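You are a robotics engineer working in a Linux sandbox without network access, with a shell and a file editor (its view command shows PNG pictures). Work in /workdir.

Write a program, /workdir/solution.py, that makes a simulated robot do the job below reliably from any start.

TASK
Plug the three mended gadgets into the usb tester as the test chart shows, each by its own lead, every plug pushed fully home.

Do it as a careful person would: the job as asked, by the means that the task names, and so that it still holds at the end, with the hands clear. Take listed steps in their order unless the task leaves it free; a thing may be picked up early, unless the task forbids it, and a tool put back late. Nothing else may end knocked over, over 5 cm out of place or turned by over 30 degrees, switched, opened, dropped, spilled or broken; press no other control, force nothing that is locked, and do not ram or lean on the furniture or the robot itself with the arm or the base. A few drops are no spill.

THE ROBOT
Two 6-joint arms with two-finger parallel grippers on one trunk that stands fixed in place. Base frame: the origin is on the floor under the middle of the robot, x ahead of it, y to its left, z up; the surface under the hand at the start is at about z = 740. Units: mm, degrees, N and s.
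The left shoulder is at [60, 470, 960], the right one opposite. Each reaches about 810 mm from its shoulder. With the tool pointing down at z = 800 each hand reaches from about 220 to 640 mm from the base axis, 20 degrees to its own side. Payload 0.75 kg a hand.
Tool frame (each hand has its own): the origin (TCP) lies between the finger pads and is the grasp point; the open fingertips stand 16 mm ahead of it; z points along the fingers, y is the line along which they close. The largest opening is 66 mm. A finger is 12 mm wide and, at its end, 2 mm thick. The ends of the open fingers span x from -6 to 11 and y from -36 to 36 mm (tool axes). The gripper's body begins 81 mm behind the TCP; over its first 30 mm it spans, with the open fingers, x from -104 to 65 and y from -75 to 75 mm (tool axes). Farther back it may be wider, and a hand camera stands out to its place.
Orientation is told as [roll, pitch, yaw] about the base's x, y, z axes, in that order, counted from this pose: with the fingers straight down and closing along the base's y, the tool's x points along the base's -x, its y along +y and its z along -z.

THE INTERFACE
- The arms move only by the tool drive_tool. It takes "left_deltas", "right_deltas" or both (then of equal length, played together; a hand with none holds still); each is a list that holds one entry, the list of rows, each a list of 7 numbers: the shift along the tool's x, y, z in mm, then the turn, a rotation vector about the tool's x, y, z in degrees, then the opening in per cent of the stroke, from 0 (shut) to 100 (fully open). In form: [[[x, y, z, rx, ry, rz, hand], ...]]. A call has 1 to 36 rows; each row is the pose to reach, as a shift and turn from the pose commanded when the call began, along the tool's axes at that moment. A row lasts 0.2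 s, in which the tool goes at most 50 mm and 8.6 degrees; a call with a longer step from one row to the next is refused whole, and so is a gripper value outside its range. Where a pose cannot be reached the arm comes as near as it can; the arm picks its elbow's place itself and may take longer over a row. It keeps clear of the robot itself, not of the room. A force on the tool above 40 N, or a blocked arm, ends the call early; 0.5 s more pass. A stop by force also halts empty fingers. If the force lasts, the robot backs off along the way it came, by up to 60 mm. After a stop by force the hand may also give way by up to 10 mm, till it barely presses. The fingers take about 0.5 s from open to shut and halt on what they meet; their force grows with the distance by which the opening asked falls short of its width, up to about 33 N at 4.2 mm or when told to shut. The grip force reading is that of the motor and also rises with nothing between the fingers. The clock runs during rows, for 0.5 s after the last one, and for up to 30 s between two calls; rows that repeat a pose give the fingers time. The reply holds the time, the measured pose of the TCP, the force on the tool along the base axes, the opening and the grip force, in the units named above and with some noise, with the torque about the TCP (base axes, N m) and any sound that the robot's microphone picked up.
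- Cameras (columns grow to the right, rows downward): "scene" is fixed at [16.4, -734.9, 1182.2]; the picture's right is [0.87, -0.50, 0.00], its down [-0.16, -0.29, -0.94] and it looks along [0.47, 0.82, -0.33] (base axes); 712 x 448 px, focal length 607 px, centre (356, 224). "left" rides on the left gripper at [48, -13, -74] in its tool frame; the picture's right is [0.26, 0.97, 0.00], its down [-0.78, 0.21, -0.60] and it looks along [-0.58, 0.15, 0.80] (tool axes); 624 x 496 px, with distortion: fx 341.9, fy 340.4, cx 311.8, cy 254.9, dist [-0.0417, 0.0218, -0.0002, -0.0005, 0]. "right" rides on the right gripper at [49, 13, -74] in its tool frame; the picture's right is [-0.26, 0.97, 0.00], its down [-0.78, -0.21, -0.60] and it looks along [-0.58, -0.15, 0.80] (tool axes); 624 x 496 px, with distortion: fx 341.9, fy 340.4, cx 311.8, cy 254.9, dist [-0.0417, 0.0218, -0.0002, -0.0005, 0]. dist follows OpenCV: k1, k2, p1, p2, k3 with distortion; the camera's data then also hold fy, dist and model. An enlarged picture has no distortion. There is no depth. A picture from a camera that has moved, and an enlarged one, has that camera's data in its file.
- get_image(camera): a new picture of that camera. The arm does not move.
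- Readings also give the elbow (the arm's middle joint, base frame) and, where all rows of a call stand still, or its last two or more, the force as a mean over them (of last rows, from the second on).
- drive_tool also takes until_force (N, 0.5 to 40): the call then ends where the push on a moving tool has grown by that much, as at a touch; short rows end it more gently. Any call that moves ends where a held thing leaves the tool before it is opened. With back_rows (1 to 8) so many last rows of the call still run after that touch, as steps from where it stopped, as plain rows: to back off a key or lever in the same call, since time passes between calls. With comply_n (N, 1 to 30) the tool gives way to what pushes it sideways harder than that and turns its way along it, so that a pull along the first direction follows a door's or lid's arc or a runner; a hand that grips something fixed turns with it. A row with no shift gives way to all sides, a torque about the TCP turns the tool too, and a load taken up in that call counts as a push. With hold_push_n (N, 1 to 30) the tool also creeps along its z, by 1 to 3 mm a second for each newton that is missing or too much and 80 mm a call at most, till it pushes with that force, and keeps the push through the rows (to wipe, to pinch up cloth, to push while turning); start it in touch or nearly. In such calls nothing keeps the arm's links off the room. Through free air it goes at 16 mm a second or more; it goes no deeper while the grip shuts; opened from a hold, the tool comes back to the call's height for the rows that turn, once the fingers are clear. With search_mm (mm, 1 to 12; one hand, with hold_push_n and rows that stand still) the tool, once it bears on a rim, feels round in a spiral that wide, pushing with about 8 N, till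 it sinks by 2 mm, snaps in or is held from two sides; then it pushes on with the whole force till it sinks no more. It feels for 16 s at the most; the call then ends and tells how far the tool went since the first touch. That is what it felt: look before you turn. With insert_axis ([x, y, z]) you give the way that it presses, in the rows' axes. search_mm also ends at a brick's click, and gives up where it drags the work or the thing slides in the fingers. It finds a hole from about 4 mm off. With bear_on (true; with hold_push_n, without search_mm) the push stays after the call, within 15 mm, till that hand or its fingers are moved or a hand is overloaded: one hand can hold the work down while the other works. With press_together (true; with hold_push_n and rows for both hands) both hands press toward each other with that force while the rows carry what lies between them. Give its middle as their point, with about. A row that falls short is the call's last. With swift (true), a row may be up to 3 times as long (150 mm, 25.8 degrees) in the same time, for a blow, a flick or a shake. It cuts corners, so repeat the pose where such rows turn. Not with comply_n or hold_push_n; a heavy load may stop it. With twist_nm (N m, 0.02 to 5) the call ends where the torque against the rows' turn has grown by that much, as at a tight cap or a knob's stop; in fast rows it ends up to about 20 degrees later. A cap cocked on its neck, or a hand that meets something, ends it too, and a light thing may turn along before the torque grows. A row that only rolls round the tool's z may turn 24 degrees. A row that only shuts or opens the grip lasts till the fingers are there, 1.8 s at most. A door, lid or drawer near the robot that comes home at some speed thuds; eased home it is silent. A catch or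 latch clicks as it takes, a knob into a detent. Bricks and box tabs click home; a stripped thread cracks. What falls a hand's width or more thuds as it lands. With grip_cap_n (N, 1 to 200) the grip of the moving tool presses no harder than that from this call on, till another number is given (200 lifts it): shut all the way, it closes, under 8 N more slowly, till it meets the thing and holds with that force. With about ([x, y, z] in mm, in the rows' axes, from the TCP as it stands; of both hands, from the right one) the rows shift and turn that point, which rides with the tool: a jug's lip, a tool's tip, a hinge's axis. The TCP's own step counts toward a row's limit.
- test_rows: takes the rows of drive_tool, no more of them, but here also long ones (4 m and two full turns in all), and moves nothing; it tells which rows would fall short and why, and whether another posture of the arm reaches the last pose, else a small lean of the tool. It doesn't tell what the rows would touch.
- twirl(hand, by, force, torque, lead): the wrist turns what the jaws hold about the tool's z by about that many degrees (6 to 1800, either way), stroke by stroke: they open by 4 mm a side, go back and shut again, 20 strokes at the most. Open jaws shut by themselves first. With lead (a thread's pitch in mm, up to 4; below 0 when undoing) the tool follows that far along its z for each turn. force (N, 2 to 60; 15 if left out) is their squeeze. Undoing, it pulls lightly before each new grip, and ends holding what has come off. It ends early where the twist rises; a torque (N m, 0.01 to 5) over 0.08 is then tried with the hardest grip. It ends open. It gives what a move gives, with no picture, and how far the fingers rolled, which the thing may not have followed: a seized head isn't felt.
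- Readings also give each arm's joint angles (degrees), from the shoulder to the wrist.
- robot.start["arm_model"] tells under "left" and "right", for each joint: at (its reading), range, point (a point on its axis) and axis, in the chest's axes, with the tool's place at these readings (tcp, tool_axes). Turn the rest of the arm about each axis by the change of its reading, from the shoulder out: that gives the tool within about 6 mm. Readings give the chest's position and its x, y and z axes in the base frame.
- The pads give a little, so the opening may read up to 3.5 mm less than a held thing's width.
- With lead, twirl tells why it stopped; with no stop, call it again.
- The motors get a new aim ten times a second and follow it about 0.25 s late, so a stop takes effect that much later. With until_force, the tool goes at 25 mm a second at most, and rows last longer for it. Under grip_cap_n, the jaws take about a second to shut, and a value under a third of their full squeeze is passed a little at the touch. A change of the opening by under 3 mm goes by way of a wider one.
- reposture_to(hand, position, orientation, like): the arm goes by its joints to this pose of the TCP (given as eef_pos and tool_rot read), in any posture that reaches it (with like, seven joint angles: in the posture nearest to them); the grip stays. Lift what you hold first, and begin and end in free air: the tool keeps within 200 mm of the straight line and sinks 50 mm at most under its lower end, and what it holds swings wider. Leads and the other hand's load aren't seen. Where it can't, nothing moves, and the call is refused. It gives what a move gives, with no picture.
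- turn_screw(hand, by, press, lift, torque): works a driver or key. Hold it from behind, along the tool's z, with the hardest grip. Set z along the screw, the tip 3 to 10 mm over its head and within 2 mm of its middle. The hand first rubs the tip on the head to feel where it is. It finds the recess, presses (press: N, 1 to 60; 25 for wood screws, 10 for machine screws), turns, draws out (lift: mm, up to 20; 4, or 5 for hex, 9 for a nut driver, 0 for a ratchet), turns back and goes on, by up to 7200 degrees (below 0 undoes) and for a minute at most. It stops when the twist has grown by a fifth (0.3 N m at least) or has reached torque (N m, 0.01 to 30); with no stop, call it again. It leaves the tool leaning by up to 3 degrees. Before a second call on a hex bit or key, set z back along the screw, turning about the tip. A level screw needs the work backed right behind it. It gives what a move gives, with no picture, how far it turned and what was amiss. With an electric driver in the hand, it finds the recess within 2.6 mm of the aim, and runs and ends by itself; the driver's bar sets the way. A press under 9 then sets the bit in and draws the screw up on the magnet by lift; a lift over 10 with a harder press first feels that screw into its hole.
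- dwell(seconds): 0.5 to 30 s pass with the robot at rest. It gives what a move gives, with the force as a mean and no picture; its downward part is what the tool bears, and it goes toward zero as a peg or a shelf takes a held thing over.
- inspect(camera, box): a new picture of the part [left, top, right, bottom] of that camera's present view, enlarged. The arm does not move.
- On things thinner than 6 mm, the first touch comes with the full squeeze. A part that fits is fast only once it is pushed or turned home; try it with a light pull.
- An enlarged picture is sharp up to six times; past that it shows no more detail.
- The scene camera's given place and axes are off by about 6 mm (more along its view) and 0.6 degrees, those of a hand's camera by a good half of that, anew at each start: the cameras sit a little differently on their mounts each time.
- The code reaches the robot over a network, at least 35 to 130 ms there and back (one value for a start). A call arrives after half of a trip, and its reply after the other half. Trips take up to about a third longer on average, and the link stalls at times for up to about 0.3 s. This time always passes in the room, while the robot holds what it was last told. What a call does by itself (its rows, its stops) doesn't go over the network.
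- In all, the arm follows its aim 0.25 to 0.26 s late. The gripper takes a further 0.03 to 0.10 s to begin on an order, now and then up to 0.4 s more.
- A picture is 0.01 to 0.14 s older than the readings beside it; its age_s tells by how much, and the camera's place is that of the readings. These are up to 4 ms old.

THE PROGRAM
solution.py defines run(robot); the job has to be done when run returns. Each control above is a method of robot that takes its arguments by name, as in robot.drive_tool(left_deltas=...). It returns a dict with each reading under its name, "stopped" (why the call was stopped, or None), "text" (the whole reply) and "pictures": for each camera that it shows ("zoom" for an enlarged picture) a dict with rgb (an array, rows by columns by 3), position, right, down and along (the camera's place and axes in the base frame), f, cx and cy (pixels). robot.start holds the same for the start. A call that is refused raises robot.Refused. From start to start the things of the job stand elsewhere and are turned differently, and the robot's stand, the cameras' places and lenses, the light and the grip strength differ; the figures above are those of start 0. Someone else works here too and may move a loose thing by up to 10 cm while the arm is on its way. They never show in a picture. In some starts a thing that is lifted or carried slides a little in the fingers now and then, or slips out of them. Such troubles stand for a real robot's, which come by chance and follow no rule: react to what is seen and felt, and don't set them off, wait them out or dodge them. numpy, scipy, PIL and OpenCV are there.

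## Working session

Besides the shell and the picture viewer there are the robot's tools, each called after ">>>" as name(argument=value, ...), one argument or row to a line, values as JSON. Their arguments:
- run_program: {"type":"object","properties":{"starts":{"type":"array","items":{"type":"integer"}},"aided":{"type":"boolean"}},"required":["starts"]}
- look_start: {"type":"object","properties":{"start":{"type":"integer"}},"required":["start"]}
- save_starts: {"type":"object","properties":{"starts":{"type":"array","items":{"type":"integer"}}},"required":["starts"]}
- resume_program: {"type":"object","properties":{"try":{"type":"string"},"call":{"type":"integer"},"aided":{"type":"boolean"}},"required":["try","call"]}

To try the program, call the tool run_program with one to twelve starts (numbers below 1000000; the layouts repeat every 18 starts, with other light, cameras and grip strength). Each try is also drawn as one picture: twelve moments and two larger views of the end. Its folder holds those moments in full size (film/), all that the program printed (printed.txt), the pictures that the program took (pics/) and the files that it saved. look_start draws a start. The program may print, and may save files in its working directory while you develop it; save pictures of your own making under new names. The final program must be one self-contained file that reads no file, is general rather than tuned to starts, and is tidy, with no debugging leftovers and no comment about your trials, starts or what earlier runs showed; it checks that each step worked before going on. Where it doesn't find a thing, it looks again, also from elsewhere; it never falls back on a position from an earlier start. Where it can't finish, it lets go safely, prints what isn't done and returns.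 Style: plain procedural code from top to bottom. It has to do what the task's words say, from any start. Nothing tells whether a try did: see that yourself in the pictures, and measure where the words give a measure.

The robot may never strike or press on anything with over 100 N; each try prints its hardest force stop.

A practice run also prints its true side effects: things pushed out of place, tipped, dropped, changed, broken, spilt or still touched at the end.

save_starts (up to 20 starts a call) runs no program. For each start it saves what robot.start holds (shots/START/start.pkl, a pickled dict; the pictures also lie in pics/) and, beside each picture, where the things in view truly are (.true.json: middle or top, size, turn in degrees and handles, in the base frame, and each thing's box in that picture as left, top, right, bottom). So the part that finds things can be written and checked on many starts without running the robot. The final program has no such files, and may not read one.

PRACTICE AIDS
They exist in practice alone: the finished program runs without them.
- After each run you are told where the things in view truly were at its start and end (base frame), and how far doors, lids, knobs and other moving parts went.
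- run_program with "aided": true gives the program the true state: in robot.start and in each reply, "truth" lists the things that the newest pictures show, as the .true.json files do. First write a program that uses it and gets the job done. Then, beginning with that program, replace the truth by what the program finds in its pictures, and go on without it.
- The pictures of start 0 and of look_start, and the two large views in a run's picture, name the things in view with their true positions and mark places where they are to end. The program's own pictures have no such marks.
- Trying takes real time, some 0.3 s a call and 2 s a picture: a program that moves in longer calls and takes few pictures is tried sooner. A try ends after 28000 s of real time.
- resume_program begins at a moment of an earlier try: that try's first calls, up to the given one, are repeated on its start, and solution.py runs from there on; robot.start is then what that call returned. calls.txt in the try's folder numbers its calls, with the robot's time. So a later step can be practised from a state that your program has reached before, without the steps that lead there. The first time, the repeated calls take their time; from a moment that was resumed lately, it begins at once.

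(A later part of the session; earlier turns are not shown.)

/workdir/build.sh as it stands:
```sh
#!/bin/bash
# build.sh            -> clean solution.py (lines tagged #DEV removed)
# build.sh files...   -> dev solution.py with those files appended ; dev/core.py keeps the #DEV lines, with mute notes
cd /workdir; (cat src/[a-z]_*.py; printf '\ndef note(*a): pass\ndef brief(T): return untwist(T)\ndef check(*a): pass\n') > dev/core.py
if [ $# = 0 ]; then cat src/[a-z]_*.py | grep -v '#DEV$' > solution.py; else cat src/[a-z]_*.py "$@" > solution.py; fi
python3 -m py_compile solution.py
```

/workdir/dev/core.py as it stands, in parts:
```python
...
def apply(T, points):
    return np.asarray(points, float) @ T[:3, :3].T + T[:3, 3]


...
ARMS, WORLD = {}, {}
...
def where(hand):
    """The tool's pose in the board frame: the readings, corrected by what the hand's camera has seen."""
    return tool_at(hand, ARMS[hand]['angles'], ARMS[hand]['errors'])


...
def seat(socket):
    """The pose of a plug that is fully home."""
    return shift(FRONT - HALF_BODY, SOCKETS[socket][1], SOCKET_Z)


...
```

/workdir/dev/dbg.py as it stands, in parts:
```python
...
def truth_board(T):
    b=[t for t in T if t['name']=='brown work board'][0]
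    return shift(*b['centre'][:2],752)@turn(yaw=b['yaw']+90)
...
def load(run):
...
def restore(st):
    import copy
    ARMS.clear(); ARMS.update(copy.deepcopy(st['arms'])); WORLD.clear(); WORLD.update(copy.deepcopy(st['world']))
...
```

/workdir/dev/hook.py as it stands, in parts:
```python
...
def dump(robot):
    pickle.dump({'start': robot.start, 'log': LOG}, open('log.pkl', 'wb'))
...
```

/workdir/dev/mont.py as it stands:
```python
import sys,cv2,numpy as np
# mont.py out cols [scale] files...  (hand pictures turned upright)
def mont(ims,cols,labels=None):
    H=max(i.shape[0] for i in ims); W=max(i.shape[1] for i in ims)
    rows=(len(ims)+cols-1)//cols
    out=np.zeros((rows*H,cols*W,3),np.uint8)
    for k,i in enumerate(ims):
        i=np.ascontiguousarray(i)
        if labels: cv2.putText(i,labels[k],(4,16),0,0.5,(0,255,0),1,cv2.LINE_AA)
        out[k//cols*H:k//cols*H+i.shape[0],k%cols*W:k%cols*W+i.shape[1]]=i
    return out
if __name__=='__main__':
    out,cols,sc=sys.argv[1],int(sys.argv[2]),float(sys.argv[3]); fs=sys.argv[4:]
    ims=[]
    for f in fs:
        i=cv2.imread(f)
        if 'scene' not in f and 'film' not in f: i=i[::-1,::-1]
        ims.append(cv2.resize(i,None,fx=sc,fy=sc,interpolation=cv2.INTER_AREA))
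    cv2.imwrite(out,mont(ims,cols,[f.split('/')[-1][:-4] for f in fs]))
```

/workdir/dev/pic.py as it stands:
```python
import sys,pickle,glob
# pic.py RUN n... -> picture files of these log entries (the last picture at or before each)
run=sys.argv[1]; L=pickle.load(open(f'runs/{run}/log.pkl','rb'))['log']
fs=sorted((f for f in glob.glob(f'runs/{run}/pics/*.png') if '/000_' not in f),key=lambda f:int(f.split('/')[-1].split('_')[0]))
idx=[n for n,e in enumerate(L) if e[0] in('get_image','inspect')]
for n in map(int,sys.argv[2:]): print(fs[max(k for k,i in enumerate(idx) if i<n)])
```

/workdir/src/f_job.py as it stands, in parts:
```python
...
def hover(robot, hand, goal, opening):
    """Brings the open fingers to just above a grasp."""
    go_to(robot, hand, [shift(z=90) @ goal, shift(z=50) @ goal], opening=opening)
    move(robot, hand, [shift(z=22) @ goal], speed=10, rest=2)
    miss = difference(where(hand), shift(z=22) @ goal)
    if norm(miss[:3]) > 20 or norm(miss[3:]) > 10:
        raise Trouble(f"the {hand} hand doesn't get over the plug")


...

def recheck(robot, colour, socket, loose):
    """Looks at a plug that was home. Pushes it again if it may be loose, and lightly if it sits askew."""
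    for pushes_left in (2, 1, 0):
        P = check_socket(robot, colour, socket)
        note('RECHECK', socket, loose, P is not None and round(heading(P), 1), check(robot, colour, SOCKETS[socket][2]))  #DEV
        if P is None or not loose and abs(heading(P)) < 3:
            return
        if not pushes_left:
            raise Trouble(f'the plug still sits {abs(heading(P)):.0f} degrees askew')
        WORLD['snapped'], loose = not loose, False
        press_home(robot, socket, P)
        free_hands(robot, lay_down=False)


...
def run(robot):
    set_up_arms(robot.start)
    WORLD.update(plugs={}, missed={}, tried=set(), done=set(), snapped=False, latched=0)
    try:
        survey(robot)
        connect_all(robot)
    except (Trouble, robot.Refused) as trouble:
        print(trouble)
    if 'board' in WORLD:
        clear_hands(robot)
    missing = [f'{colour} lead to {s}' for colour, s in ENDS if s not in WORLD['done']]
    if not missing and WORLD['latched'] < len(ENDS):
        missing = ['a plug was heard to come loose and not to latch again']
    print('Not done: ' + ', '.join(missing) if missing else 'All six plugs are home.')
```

View /workdir/v/a.png

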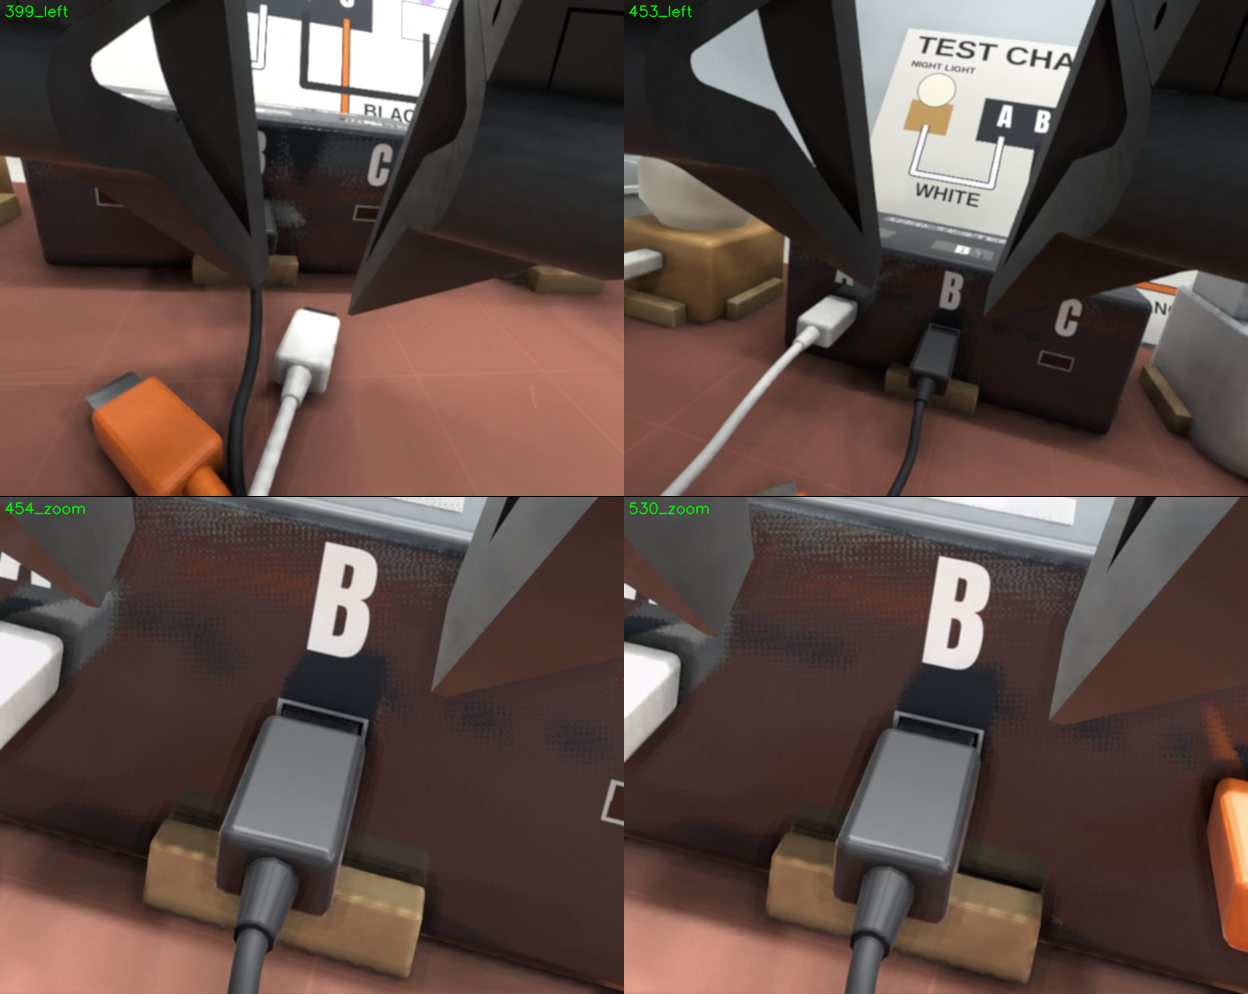

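```bash
cd /workdir; python3 - <<'E'
import re,glob,numpy as np,collections
R=collections.defaultdict(list)
for f in sorted(glob.glob('runs/0[23]*/log.txt')):
    last=None;rim=None
    for l in open(f):
        m=re.match(r'\[(\d+)\]\s+in socket ([a-zA-Z ]+?) ([\d.]+) \[([^\]]*)\]',l)
        if m: last=(m[2],float(m[3]),np.array(m[4].split(),float)); rim=None; continue
        m=re.match(r'\[(\d+)\]\s+empty\? ([a-zA-Z ]+?) ([\d.]+)',l)
        if m: rim=float(m[3]); continue
        m=re.match(r'\[(\d+)\] RECHECK ([a-zA-Z ]+?) (True|False) (\S+) truth \[([^\]]*)\] (-?\d+) tilt (\d+)',l)
        if m and last and last[0]==m[2] and m[4]!='False':
            R[m[2]].append((f.split('/')[1],m[1],last[1],last[2],rim,np.array(m[5].split(),float),int(m[7])))
for k,v in R.items():
    x=np.array([r[3][0] for r in v]); print(k,len(v),'x',np.percentile(x,[0,5,50,95,100]).round(1),'z',np.percentile([r[3][2] for r in v],[0,5,50,95,100]).round(1),'pitch',np.percentile([r[3][4] for r in v],[0,5,50,95,100]).round(1),'score',np.percentile([r[2] for r in v],[0,5,50,95]).round(2))
    for r in v:
        if r[3][0]<-2 or abs(r[6]-90)>3 or (r[4] or 0)>.25: print('    ',r[0],r[1],r[2],r[3][[0,2,4]],'rim',r[4],'truth',r[5],r[6])
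E
```

```text
night light 59 x [-2.8 -2.  -0.7 -0.4  1. ] z [-1.3  0.   0.1  0.1  0.1] pitch [-5.8 -0.5 -0.4 -0.2 -0.1] score [0.85 0.87 0.9  0.92]
     024_start131 262 0.9 [-2.25  0.04 -0.23] rim None truth [ 38. 228.  33.] 91
     024_start134 217 0.9 [-2.47  0.13 -0.29] rim None truth [ 37. 226.  33.] 91
     025_start38 234 0.91 [-2.76  0.07 -0.53] rim None truth [ 36. 228.  33.] 91
port A 62 x [-4.2 -3.6 -0.9  0.1  0.6] z [0.  0.  0.2 0.3 0.3] pitch [-1.1 -0.9 -0.3  0.3  0.9] score [0.7  0.74 0.86 0.9 ]
     024_start130 331 0.78 [-0.51  0.08  0.  ] rim None truth [ 39. 111.  35.] 86
     024_start131 275 0.87 [-2.14  0.2  -0.71] rim None truth [ 39. 114.  34.] 90
     024_start133 210 0.87 [-2.1   0.15 -0.15] rim None truth [ 40. 112.  34.] 90
     024_start133 223 0.87 [-2.11  0.12 -0.15] rim None truth [ 40. 114.  34.] 90
     024_start134 219 0.84 [-2.29  0.2  -0.79] rim None truth [ 39. 111.  34.] 90
     024_start134 235 0.89 [-2.06  0.26 -0.86] rim None truth [ 39. 113.  34.] 90
     025_start136 247 0.88 [-2.77  0.2  -0.56] rim None truth [ 40. 114.  33.] 93
     025_start136 260 0.87 [-2.31  0.18 -0.47] rim None truth [ 40. 112.  33.] 93
     025_start137 237 0.73 [-2.48  0.17 -0.28] rim None truth [ 40. 115.  33.] 92
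     025_start137 251 0.74 [-2.75  0.06  0.31] rim None truth [ 40. 113.  33.] 92
     027_start140 386 0.74 [-3.22  0.06  0.11] rim None truth [ 41. 112.  34.] 90
     027_start142 324 0.7 [-3.65  0.05 -0.09] rim None truth [ 41. 115.  34.] 91
     028_start140 306 0.81 [-3.42  0.03  0.35] rim None truth [ 41. 112.  33.] 94
     028_start146 279 0.79 [-3.18  0.09  0.34] rim None truth [ 39. 113.  34.] 90
     028_start146 333 0.82 [-2.03  0.03  0.89] rim None truth [ 40. 114.  34.] 90
     032_start156 126 0.82 [-3.93  0.02  0.57] rim None truth [ 41. 113.  33.] 92
     033_start156 425 0.79 [-3.86  0.07  0.01] rim None truth [ 42. 113.  34.] 91
     033_start162 1146 0.84 [-4.25  0.3  -1.11] rim None truth [ 37. 113.  34.] 91
port B 69 x [-5.1 -2.4 -0.4  2.5  4.5] z [-2.  -1.5 -1.1  0.   0.1] pitch [-6.5 -6.2 -5.4  0.1  0.6] score [0.37 0.48 0.59 0.64]
     028_start140 309 0.59 [-0.08 -0.02 -0.06] rim 0.27 truth [41. 61. 34.] 90
     033_start160 371 0.56 [-0.81 -0.01 -0.12] rim 0.29 truth [41. 63. 33.] 93
     033_start161 371 0.61 [-2.02  0.03 -0.3 ] rim None truth [39. 62. 33.] 92
     033_start161 787 0.48 [-0.41 -1.55 -6.14] rim 0.73 truth [35. 63. 29.] 101
     033_start161 1085 0.62 [-2.63 -0.01  0.56] rim None truth [41. 61. 34.] 91
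     033_start163 445 0.52 [-0.83 -1.54 -5.72] rim 0.4 truth [36. 63. 35.] 88
     033_start163 1199 0.54 [ 2.46 -1.11 -6.21] rim 0.3 truth [41. 62. 34.] 90
     033_start164 460 0.58 [-0.99 -1.51 -6.41] rim 0.41 truth [37. 62. 33.] 92
     033_start164 630 0.56 [-0.87 -1.52 -6.33] rim 0.43 truth [38. 61. 33.] 92
     033_start164 872 0.6 [-0.81 -1.52 -6.25] rim 0.42 truth [38. 61. 33.] 92
     033_start164 887 0.58 [-1.49  0.01 -0.11] rim 0.37 truth [39. 60. 33.] 92
     033_start164 1070 0.59 [-0.86 -1.51 -6.46] rim 0.39 truth [39. 60. 33.] 92
     034_start161 373 0.62 [-0.69 -1.53 -6.1 ] rim None truth [40. 62. 33.] 94
     034_start161 391 0.62 [-0.7  -1.57 -5.69] rim None truth [40. 61. 33.] 94
     034_start162 400 0.57 [-4.26  0.   -0.23] rim 0.49 truth [36. 61. 31.] 98
     034_start162 472 0.58 [-4.35 -1.99 -6.24] rim 0.5 truth [36. 61. 31.] 98
     034_start163 468 0.49 [-5.06  0.02 -0.12] rim 0.37 truth [40. 63. 32.] 95
     034_start164 430 0.57 [-1.16 -0.03 -0.04] rim 0.27 truth [40. 62. 33.] 92
port C 65 x [-3.2 -1.8 -0.7  0.2  1.5] z [-1.5 -1.3  0.2  0.2  0.4] pitch [-6.  -5.5 -0.5  0.   0.7] score [0.78 0.81 0.87 0.89]
     033_start162 1170 0.79 [-3.15  0.25 -0.49] rim None truth [40.  9. 33.] 91
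     033_start162 1184 0.81 [-2.87  0.25 -0.41] rim None truth [40. 11. 33.] 91
     033_start162 1392 0.82 [-3.06  0.21 -0.11] rim None truth [39. 10. 33.] 91
zapper 52 x [-4.7 -1.9  1.6  2.9  3. ] z [-2.  -1.5 -1.3 -0.1 -0.1] pitch [-6.1 -6.1 -5.9 -0.1  0. ] score [0.39 0.41 0.47 0.59]
     024_start134 243 0.62 [-2.04 -0.14  0.01] rim None truth [  40. -105.   34.] 91
     028_start140 315 0.48 [-4.73 -2.05 -5.7 ] rim 0.37 truth [  33. -109.   35.] 99
     033_start161 387 0.43 [ 0.64 -1.52 -5.65] rim 0.29 truth [  41. -104.   33.] 93
     033_start162 772 0.44 [-1.36 -0.07 -0.19] rim 0.26 truth [  42. -105.   33.] 91
     033_start162 1187 0.44 [ 1.6  -1.31 -5.97] rim 0.27 truth [  42. -105.   34.] 91
     034_start163 711 0.68 [-2.32 -0.13 -0.21] rim None truth [  40. -104.   33.] 91
battery 66 x [-2.2 -1.8  0.2  1.6  2. ] z [-1.5 -1.4  0.1  0.1  0.1] pitch [-5.9 -5.6 -0.1  0.1  0.1] score [0.81 0.83 0.87 0.89]
     024_start135 286 0.87 [-2.19  0.12 -0.22] rim None truth [  36. -227.   33.] 92
     027_start141 436 0.86 [-1.48  0.06 -0.26] rim None truth [  40. -226.   32.] 96
```

```bash
cd /workdir; grep -A22 -F '[315] RECHECK' runs/028_start140/log.txt | cut -c1-150; echo; grep -A16 -F '[688] RECHECK' runs/034_start163/log.txt | cut -c1-150; echo; grep -A22 -F '[371] RECHECK' runs/033_start161/log.txt | cut -c1-150; grep -n -B14 'DONE black port B' runs/034_start162/log.txt | cut -c1-150; sed -n '459,470p' runs/034_start162/calls.txt | cut -c1-150
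```

```text
[315] RECHECK zapper False 0.6 truth [  33. -109.   35.] -1 tilt 99 [777.0, 797.0]
[317]   look right 0.54 131 jump 0.5
[317]   in socket battery 0.87 [ 1.63  0.66 -1.35  0.23 -5.36  0.34]
[317] RECHECK battery False 0.3 truth [  38. -226.   34.] 0 tilt 91 [780.0, 791.0]
[318] END 644.5 1302.24 109.46

[688] RECHECK port B False -5.4 truth [39. 64. 34.] -5 tilt 91 [780.0, 791.0]
[690]   down [-0.73 -1.48  0.19 -0.17  0.21 -0.22]
[691]   down [-1.05  1.75 -1.59  0.34 -0.06 -0.03]
[692]   down [ 0.41 -0.88 -0.57 -0.   -0.06 -0.03]
[693]   down [ 0.22 -0.37  1.32 -0.01 -0.06  0.17]
[694]   down [-1.5   0.48 -3.46  0.37  0.6  -0.04]
[695]   push [62.64 60.83 33.51] 0.0 snap 7
[696]   more [62.63 60.77 33.56] -4.2 5
[697]   more [62.63 60.67 33.56] -2.4 6
[698]   more [63.04 60.78 33.67] 2.4 12
[699]   more [63.04 60.78 33.67] 3.1 13
[700]   more [63.05 60.63 33.64] 4.9 15
[705]   look left 0.41 144 jump 0.4
[705]   in socket port B 0.53 [ 0.54 -0.52 -1.44 -0.15 -5.67 -0.86]
[706]   empty? port B 0.12
[706] RECHECK port B False -0.9 truth [40. 62. 33.] 0 tilt 91 [779.0, 792.0]
[708]   look left 0.31 109 jump 0.1

[371] RECHECK port B False -4.9 truth [39. 62. 33.] -5 tilt 92 [778.0, 792.0]
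[373]   down [-0.22 -1.5   0.56 -0.11  0.06  0.01]
[374]   down [-0.91  0.1   0.26 -0.01 -0.11 -0.28]
[375]   push [61.98 60.8  33.53] 0.0 snap 6
[376]   more [62.13 60.78 33.45] 2.5 13
[377]   more [62.12 60.73 33.39] 3.5 14
[378]   more [62.23 60.73 33.4 ] 4.4 16
[383]   look left 0.42 144 jump 0.3
[383]   in socket port B 0.62 [-0.67 -0.94 -1.53  0.06 -5.98 -0.28]
[383] RECHECK port B False -0.3 truth [39. 61. 33.] 0 tilt 92 [779.0, 792.0]
[386]   look right 0.48 161 jump 2.0
[386]   in socket zapper 0.43 [ 0.64  0.79 -1.52 -0.12 -5.65 -0.95]
[387]   empty? zapper 0.29
[387] RECHECK zapper False -1.0 truth [  41. -104.   33.] -1 tilt 93 [778.0, 792.0]
[389]   look right 0.51 130 jump 0.9
[389]   in socket battery 0.86 [-0.01  0.44  0.06  0.12 -0.13 -0.37]
[389] RECHECK battery False -0.4 truth [  39. -226.   34.] -1 tilt 91 [780.0, 791.0]
[391]   look right 0.42 133 jump 0.9
[391]   in socket port C 0.0 False
[392]   empty? port C 0.99
[394]   look right 0.61 272 jump 0.5
[394]   saw orange usb 0.75 [-30.72 -88.95   5.54  -0.16  -0.01 -30.9 ] truth [-34. -88.  18.] -34 tilt 103 [759.0, 781.0]
[396]   look right 0.58 268 jump 0.8
57-[59]   look left 0.45 132 jump 0.4
58-[59]   poke [ 0.02 -1.44  0.41  0.06  0.11 -0.16] [-12.  13.   3.]
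59-[61]   look left 0.44 129 jump 0.3
60-[61]   poke [ 1.14 -0.18  0.89 -0.04  0.05  0.11] [-11.  12.   3.]
61-[61]   push [55.67 61.9  34.35] 0.0 False 16
62-[62]   push [56.17 61.56 34.13] 2.7 False 20
63-[63]   push [56.47 61.42 34.03] 4.0 False 22
64-[64]   push [58.2  60.96 34.15] 2.7 False 20
65-[65]   push [59.4  60.59 33.85] 8.0 False 27
66-[66]   push [61.44 60.55 33.88] 8.6 False 28
67-[67]   push [64.07 60.55 33.94] 9.7 snap 30
68-[68]   more [64.17 60.49 33.89] 10.0 30
69-[69]   more [64.26 60.37 33.83] 10.8 31
70-[70]   more [64.38 60.31 33.36] 13.1 34
71:[71] DONE black port B 139.9
459 1215.8 s drive_tool
460 1216.9 s drive_tool
461 1218.3 s drive_tool
462 1219.7 s drive_tool
463 1221.2 s drive_tool
464 1223.0 s drive_tool
465 1227.0 s drive_tool
466 1230.2 s drive_tool
467 1230.2 s get_image
468 1233.5 s drive_tool
469 1233.5 s get_image
470 1241.1 s drive_tool
```

```bash
cd /workdir; python3 - <<'E'
p='src/f_job.py'; s=open(p).read()
def rep(a,b):
    global s
    assert s.count(a)==1,(a,s.count(a)); s=s.replace(a,b)
rep('''    """Brings the open fingers to just above a grasp."""
''','''    """Brings the open fingers to just above a grasp. Notes the sockets so near that their leads may be disturbed."""
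    WORLD['disturbed'] |= {socket for socket in WORLD['done'] if norm(seat(socket)[:2, 3] - goal[:2, 3]) < 110}
''')
rep('''                    recheck(robot, colour, socket, loose)
''','''                    recheck(robot, colour, socket, loose or socket in WORLD['disturbed'])
                    WORLD['disturbed'].discard(socket)
''')
rep("missed={}, tried=set(), done=set(),","missed={}, tried=set(), done=set(), disturbed=set(),")
open(p,'w').write(s)
E
cat > dev/resume2.py <<'E'


def trial(robot):
    state = pickle.load(open('/workdir/data/resume_state.pkl', 'rb'))
    ARMS.update(state['arms']); WORLD.update(state['world'])
    WORLD.setdefault('disturbed', set())
    exec(state['code'])
E
cat > dev/mkresume.py <<'E'
import sys,pickle
# mkresume.py RUN call code : the program's state after that call, and what to run from there
s=pickle.load(open(f'/workdir/runs/{sys.argv[1]}/log.pkl','rb'))['log'][int(sys.argv[2])][3]
pickle.dump(dict(s,code=sys.argv[3]),open('/workdir/data/resume_state.pkl','wb')); print(s['world']['done'],s['world']['latched'])
E
python3 dev/mkresume.py 034_start162 466 "WORLD['disturbed']=set(WORLD['done']); check_all(robot); clear_hands(robot); print(WORLD['done'],WORLD['latched'])"; ./build.sh dev/hook.py dev/resume2.py
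```

```text
{'zapper', 'port B', 'night light', 'battery', 'port A', 'port C'} 6
```

>>> resume_program(
  try="034_start162",
  call=466,
  aided=true,
)

```text
start 162: the program ran to its end; ended at 1452 s after 104 calls; force stops 0; side effects: none; picture: runs/035_start162/film.png
truly, at the start (base frame, mm): white lead middle [356.0, -33.0, 754.0]; white small plug middle [353.0, 162.0, 757.0], turned 1.0 degrees; white usb plug middle [358.0, -230.0, 757.0], turned -179.0 degrees; orange lead middle [405.0, -63.0, 754.0]; orange usb plug middle [403.0, 149.0, 757.0], turned 1.0 degrees; orange small plug middle [409.0, -273.0, 757.0], turned -179.0 degrees; black lead middle [455.0, -41.0, 754.0]; black usb plug middle [453.0, 155.0, 757.0], turned 1.0 degrees; black round plug middle [459.0, -238.0, 758.0], turned -179.0 degrees; blue battery pack middle [589.0, -276.0, 778.0], turned -89.0 degrees; folded blue shirt middle [441.0, -475.0, 771.0], turned -89.0 degrees; pocket bug zapper middle [587.0, -155.0, 804.0], turned -89.0 degrees; folded blue shirt middle [440.0, -483.0, 750.0], turned -91.0 degrees; brown work board middle [491.0, -51.0, 752.0], turned -89.0 degrees; usb tester middle [585.0, 12.0, 787.0], turned -89.0 degrees; wooden night light middle [578.0, 178.0, 806.0], turned -89.0 degrees
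truly, at the end (base frame, mm): white lead middle [432.0, 123.0, 769.0]; white small plug middle [532.0, 177.0, 785.0], turned -91.0 degrees; white usb plug middle [535.0, 63.0, 786.0], turned -89.0 degrees; orange lead middle [445.0, -152.0, 767.0]; orange usb plug middle [536.0, -41.0, 786.0], turned -89.0 degrees; orange small plug middle [538.0, -277.0, 784.0], turned -89.0 degrees; black lead middle [434.0, -83.0, 760.0]; black usb plug middle [524.0, 9.0, 763.0], turned -79.0 degrees; black round plug middle [538.0, -155.0, 785.0], turned -90.0 degrees; folded blue shirt middle [441.0, -475.0, 771.0], turned -89.0 degrees; folded blue shirt middle [440.0, -483.0, 750.0], turned -91.0 degrees; green football shirt middle [552.0, 367.0, 776.0]; white wash tub middle [550.0, 365.0, 775.0], turned -90.0 degrees; blue battery pack middle [594.0, -276.0, 778.0], turned -89.0 degrees; wooden night light middle [583.0, 177.0, 806.0], turned -89.0 degrees; pocket bug zapper middle [592.0, -154.0, 804.0], turned -89.0 degrees
{'battery', 'port A', 'night light', 'port C', 'zapper'} 7
```

```bash
cd /workdir; grep -v 'look' runs/035_start162/log.txt | cut -c1-150
```

```text
[2]   in socket night light 0.9 [-0.72 -0.53  0.1  -0.12 -0.47 -0.55]
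[2] RECHECK night light True -0.5 truth [ 41. 227.  34.] -1 tilt 91 [780.0, 791.0]
[4]   down [-0.28  0.69 -1.91  0.32  0.33 -0.26]
[5]   down [-0.53  1.37 -0.49  0.12 -0.15  0.11]
[6]   down [ 0.52 -0.22 -0.39 -0.13 -0.16  0.07]
[7]   push [ 60.28 227.48  33.6 ] 0.0 False 5
[8]   push [ 60.28 227.38  33.6 ] 1.3 False 7
[9]   push [ 60.39 227.36  33.38] 6.2 False 13
[10]   push [ 60.58 227.16  33.36] 9.2 False 17
[11]   push [ 60.7  226.99  33.43] 12.4 False 21
[12]   push [ 61.01 226.84  32.99] 18.5 False 29
[13]   push [ 61.2  226.81  31.3 ] 18.9 False 30
[14]   push [ 61.8  226.72  30.56] 19.5 False 30
[15]   push [ 61.99 226.68  29.97] 20.6 False 31
[20]   in socket night light 0.87 [-1.5  -1.07  0.12 -0.01 -0.39  0.37]
[20] RECHECK night light False 0.4 truth [ 41. 226.  33.] 0 tilt 94 [778.0, 791.0]
[22]   in socket port A 0.85 [-0.71 -1.17  0.24 -0.24 -0.71 -0.07]
[22] RECHECK port A True -0.1 truth [ 41. 112.  34.] 0 tilt 91 [780.0, 791.0]
[24]   down [-0.79 -0.81 -0.12  0.15  0.24 -0.29]
[25]   down [ 0.38  0.35 -0.47  0.04 -0.25  0.13]
[26]   push [ 63.29 113.1   33.74] 0.0 False 6
[27]   push [ 63.29 113.1   33.74] 2.4 False 11
[28]   push [ 63.28 112.98  33.78] 5.1 False 15
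[29]   push [ 63.59 112.85  33.59] 10.1 False 21
[30]   push [ 63.9  112.56  33.3 ] 14.9 False 28
[31]   push [ 63.8  112.34  33.06] 16.5 False 30
[32]   push [ 63.9  112.24  33.06] 14.3 False 27
[33]   push [ 64.4  112.17  32.42] 20.2 False 35
[38]   in socket port A 0.8 [-2.7  -1.32 -0.   -0.19  0.41 -0.24]
[38] RECHECK port A False -0.2 truth [ 42. 113.  34.] 0 tilt 91 [779.0, 792.0]
[40]   in socket port B 0.5 [-1.38 -2.72  0.01  0.11 -0.04  7.91]
[41]   empty? port B 0.99
[41] RECHECK port B True False truth [30. 59. 11.] 9 tilt 100 [753.0, 773.0]
[44]   in socket port C 0.81 [-4.64 -0.43  0.27  0.28 -0.25  1.  ]
[44] RECHECK port C True 1.0 truth [36.  9. 33.] 0 tilt 92 [779.0, 791.0]
[46]   down [-0.78  2.42  2.39 -0.07 -0.08  0.14]
[47]   down [-0.3  -2.19 -5.8  -0.46  0.1   0.11]
[48]   down [ 0.1  -1.1   1.1   0.    0.02  0.  ]
[49]   down [ 1.14  0.88 -0.28  0.31 -0.18  0.25]
[50]   down [ 0.91 -0.42  2.7   0.46 -0.16 -0.41]
[51]   push [59.36  9.77 33.77] 0.0 False 6
[52]   push [59.46  9.87 33.77] 1.4 False 11
[53]   push [59.6  10.09 33.66] 6.1 False 17
[54]   push [59.95 10.46 33.55] 9.3 False 22
[55]   push [60.29 10.93 33.25] 11.8 False 25
[56]   push [63.63 10.97 33.21] 12.7 snap 26
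[57]   more [64.1  10.97 33.16] 13.4 27
[58]   more [64.3  10.97 33.26] 14.5 28
[59]   more [64.64 11.14 33.15] 18.5 34
[64]   in socket port C 0.82 [-2.11  0.16  0.07  0.22  0.38  0.08]
[64] RECHECK port C False 0.1 truth [41.  9. 33.] 0 tilt 92 [779.0, 792.0]
[66]   in socket zapper 0.45 [ 2.06 -0.16 -1.3  -0.2  -6.06 -0.3 ]
[67]   empty? zapper 0.15
[67] RECHECK zapper True -0.3 truth [  40. -106.   34.] 0 tilt 91 [779.0, 792.0]
[69]   down [-1.13  0.11 -2.29 -0.33  0.45  0.4 ]
[70]   down [-0.19  1.17 -1.08  0.46 -0.03  0.04]
[71]   down [ 1.57 -0.56  1.68 -0.05 -0.44 -0.26]
[72]   down [-1.64 -0.38 -1.59 -0.25  0.55  0.06]
[73]   down [ 0.47 -1.06  2.68  0.12 -0.53 -0.26]
[74]   push [  67.06 -105.18   32.2 ] 0.0 False 7
[75]   push [  67.1  -105.06   32.1 ] 0.6 False 10
[76]   push [  67.35 -104.74   32.  ] 4.1 False 14
[77]   push [  67.9  -103.52   31.6 ] 8.0 False 19
[78]   push [  68.14 -103.35   31.39] 13.3 False 26
[79]   push [  68.59 -103.09   31.23] 17.9 False 31
[80]   push [  68.76 -103.08   30.87] 20.6 False 35
[85]   in socket zapper 0.46 [-0.74  0.72 -0.1  -0.2  -0.15 -1.19]
[86]   empty? zapper 0.13
[86] RECHECK zapper False -1.2 truth [  41. -105.   33.] -1 tilt 91 [779.0, 792.0]
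[88]   in socket battery 0.84 [ 0.44  0.61  0.14  0.23 -0.14  0.02]
[88] RECHECK battery True 0.0 truth [  39. -226.   34.] -1 tilt 91 [780.0, 791.0]
[90]   down [-0.73  1.17  0.16  0.25  0.08  0.34]
[91]   down [-0.75 -0.14  0.05  0.16 -0.02  0.09]
[92]   push [  61.44 -225.29   33.64] 0.0 False 5
[93]   push [  61.51 -225.28   33.69] 2.0 False 8
[94]   push [  61.73 -225.05   33.25] 9.9 False 18
[95]   push [  61.95 -224.87   32.92] 14.5 False 23
[96]   push [  62.48 -224.84   31.18] 17.2 False 26
[97]   push [  62.62 -224.83   30.79] 18.2 False 27
[98]   push [  63.39 -224.79   28.57] 21.5 False 30
[103]   in socket battery 0.86 [-1.3   0.49  0.19  0.22 -0.49 -0.49]
[103] RECHECK battery False -0.5 truth [  38. -227.   32.] 0 tilt 96 [777.0, 791.0]
[104] END 1452.4 334.04 43.93
```

```bash
cd /workdir; cat > dev/trace.py <<'E'
from dbg import *
run=sys.argv[1]; a,b=int(sys.argv[2]),int(sys.argv[3]); names=sys.argv[4:]
D=pickle.load(open(f'/workdir/runs/{run}/log.pkl','rb')); log=D['log']; B=None
for r in [D['start']]+[e[2] for e in log]:
    if B is None and any(t['name']=='brown work board' for t in r.get('truth') or []): B=truth_board(r['truth'])
for n,(name,kw,r,s) in enumerate(log):
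    if not a<=n<=b: continue
    restore(log[n+1][3] if n+1<len(log) else s); h='left' if 'left_deltas' in kw else 'right' if 'right_deltas' in kw else None
    o=[f"{t['name'][:9]} {apply(inv(B),t['centre']).round(1)} t{t['tilt']} y{t['yaw']:.0f}" for nm in names for t in r.get('truth') or [] if t['name']==nm]
    if h: print(n,h[0],where(h)[:3,3].round(0),'g',round(r[h+'_finger_gap']),r.get('heard') or '',' | '.join(o))
E
cd dev; python3 trace.py 035_start162 20 48 'usb tester' 'black usb plug' 'orange usb plug' 'white usb plug' | sed 's/  */ /g'
```

```text
20 l [ -4. 114. 92.] g 34 usb teste [96.1 60.3 35. ] t0 y-89 | black usb [31. 58.5 11. ] t100 y-80 | orange us [37.2 9.4 33. ] t92 y-89 | white usb [ 42. 112.3 34. ] t91 y-89
22 l [ 36. 112. 72.] g 34 usb teste [96.1 60.3 35. ] t0 y-89 | black usb [31. 58.5 11. ] t100 y-80 | orange us [37.2 9.4 33. ] t92 y-89 | white usb [ 42. 112.3 34. ] t91 y-89
23 l [ 34. 112. 47.] g 34 usb teste [96.1 60.3 35. ] t0 y-89 | black usb [31. 58.5 11. ] t100 y-80 | orange us [37.2 9.4 33. ] t92 y-89 | white usb [ 42. 112.3 34. ] t91 y-89
24 l [ 35. 113. 47.] g 34 usb teste [96.1 60.3 35. ] t0 y-89 | black usb [31. 58.5 11. ] t100 y-80 | orange us [37.2 9.4 33. ] t92 y-89 | white usb [ 42. 112.3 34. ] t91 y-89
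25 l [ 35. 113. 47.] g 15 usb teste [97.1 60.3 35. ] t0 y-89 | black usb [31. 58.5 11. ] t100 y-80 | orange us [37.2 9.4 33. ] t92 y-89 | white usb [ 42. 113.3 34. ] t91 y-90
26 l [ 35. 113. 47.] g 15 usb teste [97.1 60.3 35. ] t0 y-89 | black usb [31. 58.5 11. ] t100 y-80 | orange us [37.2 9.4 33. ] t92 y-89 | white usb [ 42. 113.3 34. ] t91 y-90
27 l [ 35. 113. 47.] g 15 usb teste [97.1 60.3 35. ] t0 y-89 | black usb [30. 58.5 11. ] t100 y-80 | orange us [37.2 9.4 33. ] t92 y-89 | white usb [ 42. 113.3 34. ] t91 y-90
28 l [ 36. 113. 47.] g 15 usb teste [97.1 60.3 35. ] t0 y-89 | black usb [30. 58.5 11. ] t100 y-80 | orange us [37.2 9.4 33. ] t92 y-89 | white usb [ 42. 113.3 34. ] t91 y-90
29 l [ 36. 112. 47.] g 15 usb teste [97.1 60.3 35. ] t0 y-89 | black usb [31. 58.5 11. ] t100 y-80 | orange us [37.2 9.4 33. ] t92 y-89 | white usb [ 43. 112.3 34. ] t91 y-89
30 l [ 36. 112. 47.] g 15 usb teste [97.1 60.3 35. ] t0 y-89 | black usb [31. 58.5 11. ] t100 y-80 | orange us [37.2 9.4 33. ] t92 y-89 | white usb [ 43. 112.3 34. ] t91 y-89
31 l [ 36. 112. 47.] g 15 usb teste [97.1 60.3 35. ] t0 y-89 | black usb [31. 58.5 11. ] t100 y-80 | orange us [37.2 9.4 33. ] t92 y-89 | white usb [ 43. 112.3 34. ] t91 y-89
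32 l [ 37. 112. 46.] g 15 usb teste [97.1 60.3 35. ] t0 y-89 | black usb [31. 58.5 11. ] t100 y-80 | orange us [37.2 8.4 33. ] t92 y-89 | white usb [ 43. 112.3 33. ] t92 y-89
33 l [ 36. 112. 46.] g 15 usb teste [97.1 60.3 35. ] t0 y-89 | black usb [31. 58.5 11. ] t100 y-80 | orange us [37.2 8.4 33. ] t92 y-89 | white usb [ 43. 112.3 33. ] t92 y-89
34 l [ 36. 113. 46.] g 34 usb teste [97.1 60.3 35. ] t0 y-89 | black usb [31. 58.5 11. ] t100 y-80 | orange us [37.2 8.4 33. ] t92 y-89 | white usb [ 43. 112.3 34. ] t91 y-89
35 l [ 27. 114. 89.] g 34 usb teste [97.1 60.3 35. ] t0 y-89 | black usb [31. 58.5 11. ] t100 y-80 | orange us [37.2 8.4 33. ] t92 y-89 | white usb [ 43. 112.3 34. ] t91 y-89
36 l [ -8. 114. 92.] g 34 usb teste [97.1 60.3 35. ] t0 y-89 | black usb [31. 58.5 11. ] t100 y-80 | orange us [37.2 8.4 33. ] t92 y-89 | white usb [ 43. 112.3 34. ] t91 y-89
38 l [-8. 62. 92.] g 34 usb teste [97.1 60.3 35. ] t0 y-89 | black usb [31. 58.5 11. ] t100 y-80 | orange us [37.2 8.4 33. ] t92 y-89 | white usb [ 43. 112.3 34. ] t91 y-89
41 l [-188. 423. 248.] g 66 black usb [31. 58.5 11. ] t100 y-80 | orange us [37.2 8.4 33. ] t92 y-89 | white usb [ 43. 112.3 34. ] t91 y-89
42 r [-4. 3. 85.] g 34 usb teste [97.1 60.3 35. ] t0 y-89 | black usb [31. 58.5 11. ] t100 y-80 | orange us [37.2 8.4 33. ] t92 y-89 | white usb [ 43. 112.3 34. ] t91 y-89
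44 r [27. 12. 70.] g 34 usb teste [97.1 60.3 35. ] t0 y-89 | black usb [31. 58.5 11. ] t100 y-80 | orange us [37.2 8.4 33. ] t92 y-89 | white usb [ 43. 112.3 34. ] t91 y-89
45 r [28. 12. 49.] g 34 usb teste [97.1 60.3 35. ] t0 y-89 | black usb [31. 58.5 11. ] t100 y-80 | orange us [37.2 8.4 33. ] t92 y-89 | white usb [ 43. 112.3 34. ] t91 y-89
46 r [28. 8. 41.] g 34 usb teste [97.1 60.3 35. ] t0 y-89 | black usb [31. 58.5 11. ] t100 y-80 | orange us [37.2 8.4 33. ] t92 y-89 | white usb [ 43. 112.3 34. ] t91 y-89
47 r [29. 9. 48.] g 34 usb teste [97.1 60.3 35. ] t0 y-89 | black usb [31. 58.5 11. ] t100 y-80 | orange us [37.2 8.4 33. ] t92 y-89 | white usb [ 43. 112.3 34. ] t91 y-89
48 r [30. 11. 47.] g 34 usb teste [97.1 60.3 35. ] t0 y-89 | black usb [31. 58.5 11. ] t100 y-80 | orange us [37.2 8.4 33. ] t92 y-89 | white usb [ 43. 112.3 34. ] t91 y-89
```

```bash
cd /workdir/dev; python3 trace.py 035_start162 0 19 'usb tester' 'black usb plug' 'orange usb plug'  | sed 's/  */ /g' | cut -c1-150; echo;  python3 trace.py 034_start162 452 480 'usb tester' 'black usb plug' 'orange usb plug'  | sed 's/  */ /g'| cut -c1-150; cd ..; python3 dev/mont.py v/a.png 3 0.7 $(python3 dev/pic.py 035_start162 2 20 22 40 44 64)
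```

```text
0 l [ -5. 230. 90.] g 34 usb teste [96.1 61.3 35. ] t0 y-89 | black usb [31. 58.5 11. ] t100 y-80 | orange us [37.2 9.4 33. ] t92 y-89
2 l [ 33. 228. 70.] g 34 usb teste [96.1 61.3 35. ] t0 y-89 | black usb [31. 58.5 11. ] t100 y-80 | orange us [37.2 9.4 33. ] t92 y-89
3 l [ 34. 228. 46.] g 34 usb teste [96.1 61.3 35. ] t0 y-89 | black usb [31. 58.5 11. ] t100 y-80 | orange us [37.2 9.4 33. ] t92 y-89
4 l [ 34. 229. 47.] g 34 usb teste [96.1 61.3 35. ] t0 y-89 | black usb [31. 58.5 11. ] t100 y-80 | orange us [37.2 9.4 33. ] t92 y-89
5 l [ 35. 227. 47.] g 34 usb teste [96.1 61.3 35. ] t0 y-89 | black usb [31. 58.5 11. ] t100 y-80 | orange us [37.2 9.4 33. ] t92 y-89
6 l [ 35. 227. 47.] g 12 usb teste [96.1 61.3 35. ] t0 y-89 | black usb [31. 58.5 11. ] t100 y-80 | orange us [37.2 9.4 33. ] t92 y-89
7 l [ 35. 227. 47.] g 12 usb teste [96.1 61.3 35. ] t0 y-89 | black usb [31. 58.5 11. ] t100 y-80 | orange us [37.2 9.4 33. ] t92 y-89
8 l [ 36. 227. 47.] g 12 usb teste [96.1 61.3 35. ] t0 y-89 | black usb [31. 58.5 11. ] t100 y-80 | orange us [37.2 9.4 33. ] t92 y-89
9 l [ 36. 227. 47.] g 12 usb teste [96.1 61.3 35. ] t0 y-89 | black usb [31. 58.5 11. ] t100 y-80 | orange us [37.2 9.4 33. ] t92 y-89
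10 l [ 36. 227. 47.] g 12 usb teste [96.1 60.3 35. ] t0 y-89 | black usb [31. 58.5 11. ] t100 y-80 | orange us [37.2 9.4 33. ] t92 y-89
11 l [ 36. 226. 47.] g 12 usb teste [96.1 60.3 35. ] t0 y-89 | black usb [31. 58.5 11. ] t100 y-80 | orange us [37.2 9.4 33. ] t92 y-89
12 l [ 37. 226. 46.] g 12 usb teste [96.1 60.3 35. ] t0 y-89 | black usb [31. 58.5 11. ] t100 y-80 | orange us [37.2 9.4 33. ] t92 y-89
13 l [ 37. 226. 45.] g 12 usb teste [96.1 60.3 35. ] t0 y-89 | black usb [31. 58.5 11. ] t100 y-80 | orange us [37.2 9.4 33. ] t92 y-89
14 l [ 37. 226. 44.] g 12 usb teste [96.1 60.3 35. ] t0 y-89 | black usb [31. 58.5 11. ] t100 y-80 | orange us [37.2 9.4 33. ] t92 y-89
15 l [ 37. 226. 45.] g 12 usb teste [96.1 60.3 35. ] t0 y-89 | black usb [31. 58.5 11. ] t100 y-80 | orange us [37.2 9.4 33. ] t92 y-89
16 l [ 37. 225. 45.] g 34 usb teste [96.1 60.3 35. ] t0 y-89 | black usb [31. 58.5 11. ] t100 y-80 | orange us [37.2 9.4 33. ] t92 y-89
17 l [ 28. 226. 87.] g 34 usb teste [96.1 60.3 35. ] t0 y-89 | black usb [31. 58.5 11. ] t100 y-80 | orange us [37.2 9.4 33. ] t92 y-89
18 l [ -7. 228. 90.] g 34 usb teste [96.1 60.3 35. ] t0 y-89 | black usb [31. 58.5 11. ] t100 y-80 | orange us [37.2 9.4 33. ] t92 y-89

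452 r [29. 9. 46.] g 15 usb teste [98.1 60.3 35. ] t0 y-89 | black usb [38.1 60.3 31. ] t98 y-89 | orange us [36.2 8.4 33. ] t91 y-89
454 r [29. 10. 47.] g 15 usb teste [98.1 60.3 35. ] t0 y-89 | black usb [38.1 60.3 31. ] t98 y-89 | orange us [36.2 9.4 33. ] t91 y-89
455 r [30. 10. 47.] g 15 usb teste [98.1 60.3 35. ] t0 y-89 | black usb [38.1 60.3 31. ] t98 y-89 | orange us [37.2 9.4 34. ] t91 y-89
456 r [32. 10. 47.] g 15 usb teste [98.1 60.3 35. ] t0 y-89 | black usb [38.1 60.3 31. ] t98 y-89 | orange us [39.2 9.3 34. ] t91 y-89
457 r [33. 10. 47.] g 15 usb teste [98.1 60.3 35. ] t0 y-89 | black usb [38.1 60.3 31. ] t98 y-89 | orange us [40.2 9.3 34. ] t91 y-89
458 r [36. 10. 47.] g 15 snap usb teste [98.1 60.3 35. ] t0 y-89 | black usb [38.1 60.3 31. ] t98 y-89 | orange us [43.2 9.2 34. ] t91 y-89
459 r [36. 10. 47.] g 15 usb teste [98.1 60.3 35. ] t0 y-89 | black usb [38.1 60.3 31. ] t98 y-89 | orange us [43.2 9.2 34. ] t91 y-89
460 r [37. 11. 47.] g 15 usb teste [98.1 60.3 35. ] t0 y-89 | black usb [38.1 60.3 31. ] t98 y-89 | orange us [43.2 9.2 34. ] t91 y-89
461 r [36. 10. 47.] g 15 usb teste [98.1 60.3 35. ] t0 y-89 | black usb [38.1 60.3 31. ] t98 y-89 | orange us [43.2 9.2 34. ] t90 y-90
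462 r [36. 11. 47.] g 34 usb teste [98.1 60.3 35. ] t0 y-89 | black usb [38.1 60.3 31. ] t98 y-89 | orange us [43.2 9.2 34. ] t90 y-89
463 r [26. 12. 91.] g 34 usb teste [98.1 60.3 35. ] t0 y-89 | black usb [38.1 60.3 31. ] t98 y-89 | orange us [43.2 9.2 34. ] t90 y-89
464 r [-202. -333. 248.] g 66 black usb [38.1 60.3 31. ] t98 y-89 | orange us [43.2 9.2 34. ] t90 y-89
465 l [ -5. 234. 88.] g 34 usb teste [98.1 60.3 35. ] t0 y-89 | black usb [38.1 60.3 31. ] t98 y-89 | orange us [43.2 9.2 34. ] t90 y-89
467 l [ -4. 117. 89.] g 34 usb teste [98.1 60.3 35. ] t0 y-89 | black usb [38.1 60.3 31. ] t98 y-89 | orange us [43.2 9.2 34. ] t90 y-89
469 l [-9. 62. 86.] g 34 usb teste [98.1 60.3 35. ] t0 y-89 | black usb [38.1 60.3 31. ] t98 y-89 | orange us [43.2 9.2 34. ] t90 y-89
472 l [-191. 424. 246.] g 66 black usb [38.1 60.3 31. ] t98 y-89 | orange us [43.2 9.2 34. ] t90 y-89
473 r [-7. 9. 86.] g 34 usb teste [98.1 60.3 35. ] t0 y-89 | black usb [38.1 60.3 31. ] t98 y-89 | orange us [43.2 9.2 34. ] t90 y-89
475 r [ -7. -107. 88.] g 34 usb teste [98.1 60.3 35. ] t0 y-89 | black usb [38.1 60.3 31. ] t98 y-89 | orange us [43.2 9.2 34. ] t90 y-89
478 r [ -7. -225. 93.] g 34 black usb [38.1 60.3 31. ] t98 y-89 | orange us [43.2 9.2 34. ] t90 y-89
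480 r [ -8. -225. 92.] g 66 black usb [38.1 60.3 31. ] t98 y-89 | orange us [43.2 9.2 34. ] t90 y-89
```

View /workdir/v/a.png

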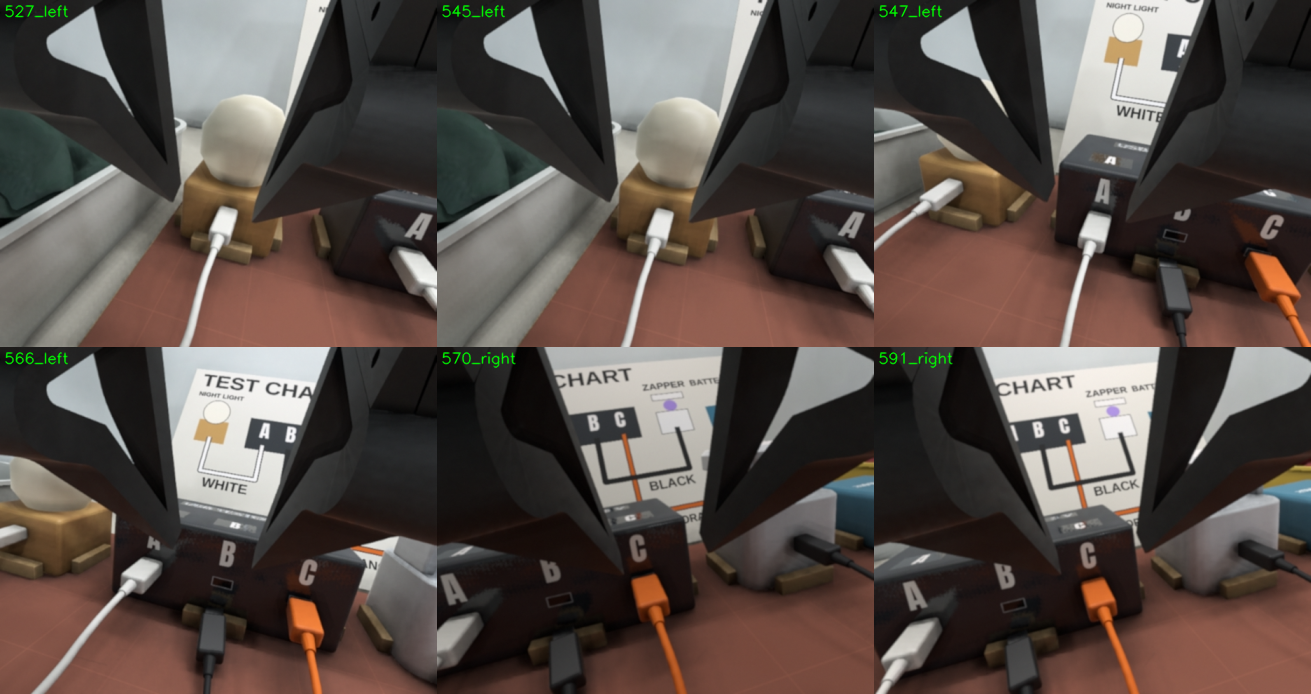

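```bash
cd /workdir; python3 - <<'E'
import re,glob,numpy as np,collections
R=collections.defaultdict(list); RE=[]
for f in sorted(glob.glob('runs/0[23]*/log.txt')):
    seq=[]; prev=''
    for l in open(f):
        m=re.match(r'\[(\d+)\]\s+push \[([^\]]*)\] (-?[\d.]+) (snap|False) (\d+)',l)
        if m:
            if not seq: start=prev
            seq.append((np.array(m[2].split(),float),float(m[3]),m[4],int(m[5])))
        elif seq:
            if seq[-1][2]=='snap' and len(seq)>1:
                y=seq[0][0][1]; k=min({'A':114,'B':62,'C':10,'night':228,'zap':-105,'bat':-226}.items(),key=lambda t:abs(t[1]-y))[0]
                if 'down' in start: RE.append((f.split('/')[1],k,[s[1] for s in seq],round(seq[-1][0][0]-seq[0][0][0],1)))
                else: R[k].append(max(s[1] for s in seq[:-1]))
            seq=[]
        if not m: prev=l
for k,v in R.items(): print(k,len(v),np.percentile(v,[5,50,90,100]).round(1))
for r in RE: print(r)
E
```

```text
zap 38 [6.9 8.1 9.5 9.7]
B 39 [ 9.3 10.6 11.1 13.5]
bat 39 [3.4 6.  7.8 9.8]
C 39 [ 9.4 10.4 11.2 12. ]
night 35 [ 4.8  7.8 10.8 11.3]
A 34 [ 9.1 10.1 10.9 12.9]
('026_start142', 'bat', [0.0, 1.0, 4.9, 9.6, 11.0, 9.8], np.float64(3.2))
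('027_start138', 'B', [0.0, -0.1, 3.3, 7.5, 8.2, 11.0], np.float64(3.5))
('027_start140', 'B', [0.0, 0.1, 7.6, 12.0, 12.8, 16.0, 14.4, 16.1], np.float64(5.9))
('027_start142', 'bat', [0.0, 0.4, 2.9, 8.5, 11.7, 9.6], np.float64(4.4))
('028_start138', 'zap', [0.0, -0.2, 5.0, 8.7, 11.1, 9.9], np.float64(4.3))
('028_start141', 'B', [0.0, 3.4, 6.8, 9.7, 10.6, 13.0, 13.1], np.float64(4.6))
('028_start145', 'B', [0.0, 0.9, 3.4, 8.3, 9.7, 10.0, 11.2], np.float64(4.8))
('035_start162', 'C', [0.0, 1.4, 6.1, 9.3, 11.8, 12.7], np.float64(4.3))
```

```bash
cd /workdir; python3 - <<'E'
import re,glob,numpy as np,collections
A=[];Bq=[]
for f in sorted(glob.glob('runs/0[23]*/log.txt')):
    seq=[]; prev=''
    for l in open(f):
        m=re.match(r'\[(\d+)\]\s+push \[([^\]]*)\] (-?[\d.]+) (snap|False) (\d+)',l)
        if m:
            if not seq: start=prev
            seq.append((np.array(m[2].split(),float),float(m[3]),m[4],int(m[5])))
        elif seq:
            if seq[-1][2]=='snap' and len(seq)>1:
                b=seq[0][0]; x=max(np.linalg.norm(s[0][1:]-b[1:])-max(s[0][0]-max(b[0],56.25),0) for s in seq[:-1])
                (Bq if 'down' in start else A).append(round(float(x),2))
            seq=[]
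        if not m: prev=l
print(len(A),np.percentile(A,[50,90,99,100]),Bq)
E
```

```text
224 [0.58   1.467  2.3393 2.8   ] [0.41, 0.03, 0.04, 0.04, 0.1, 0.12, 0.29, 0.34]
```

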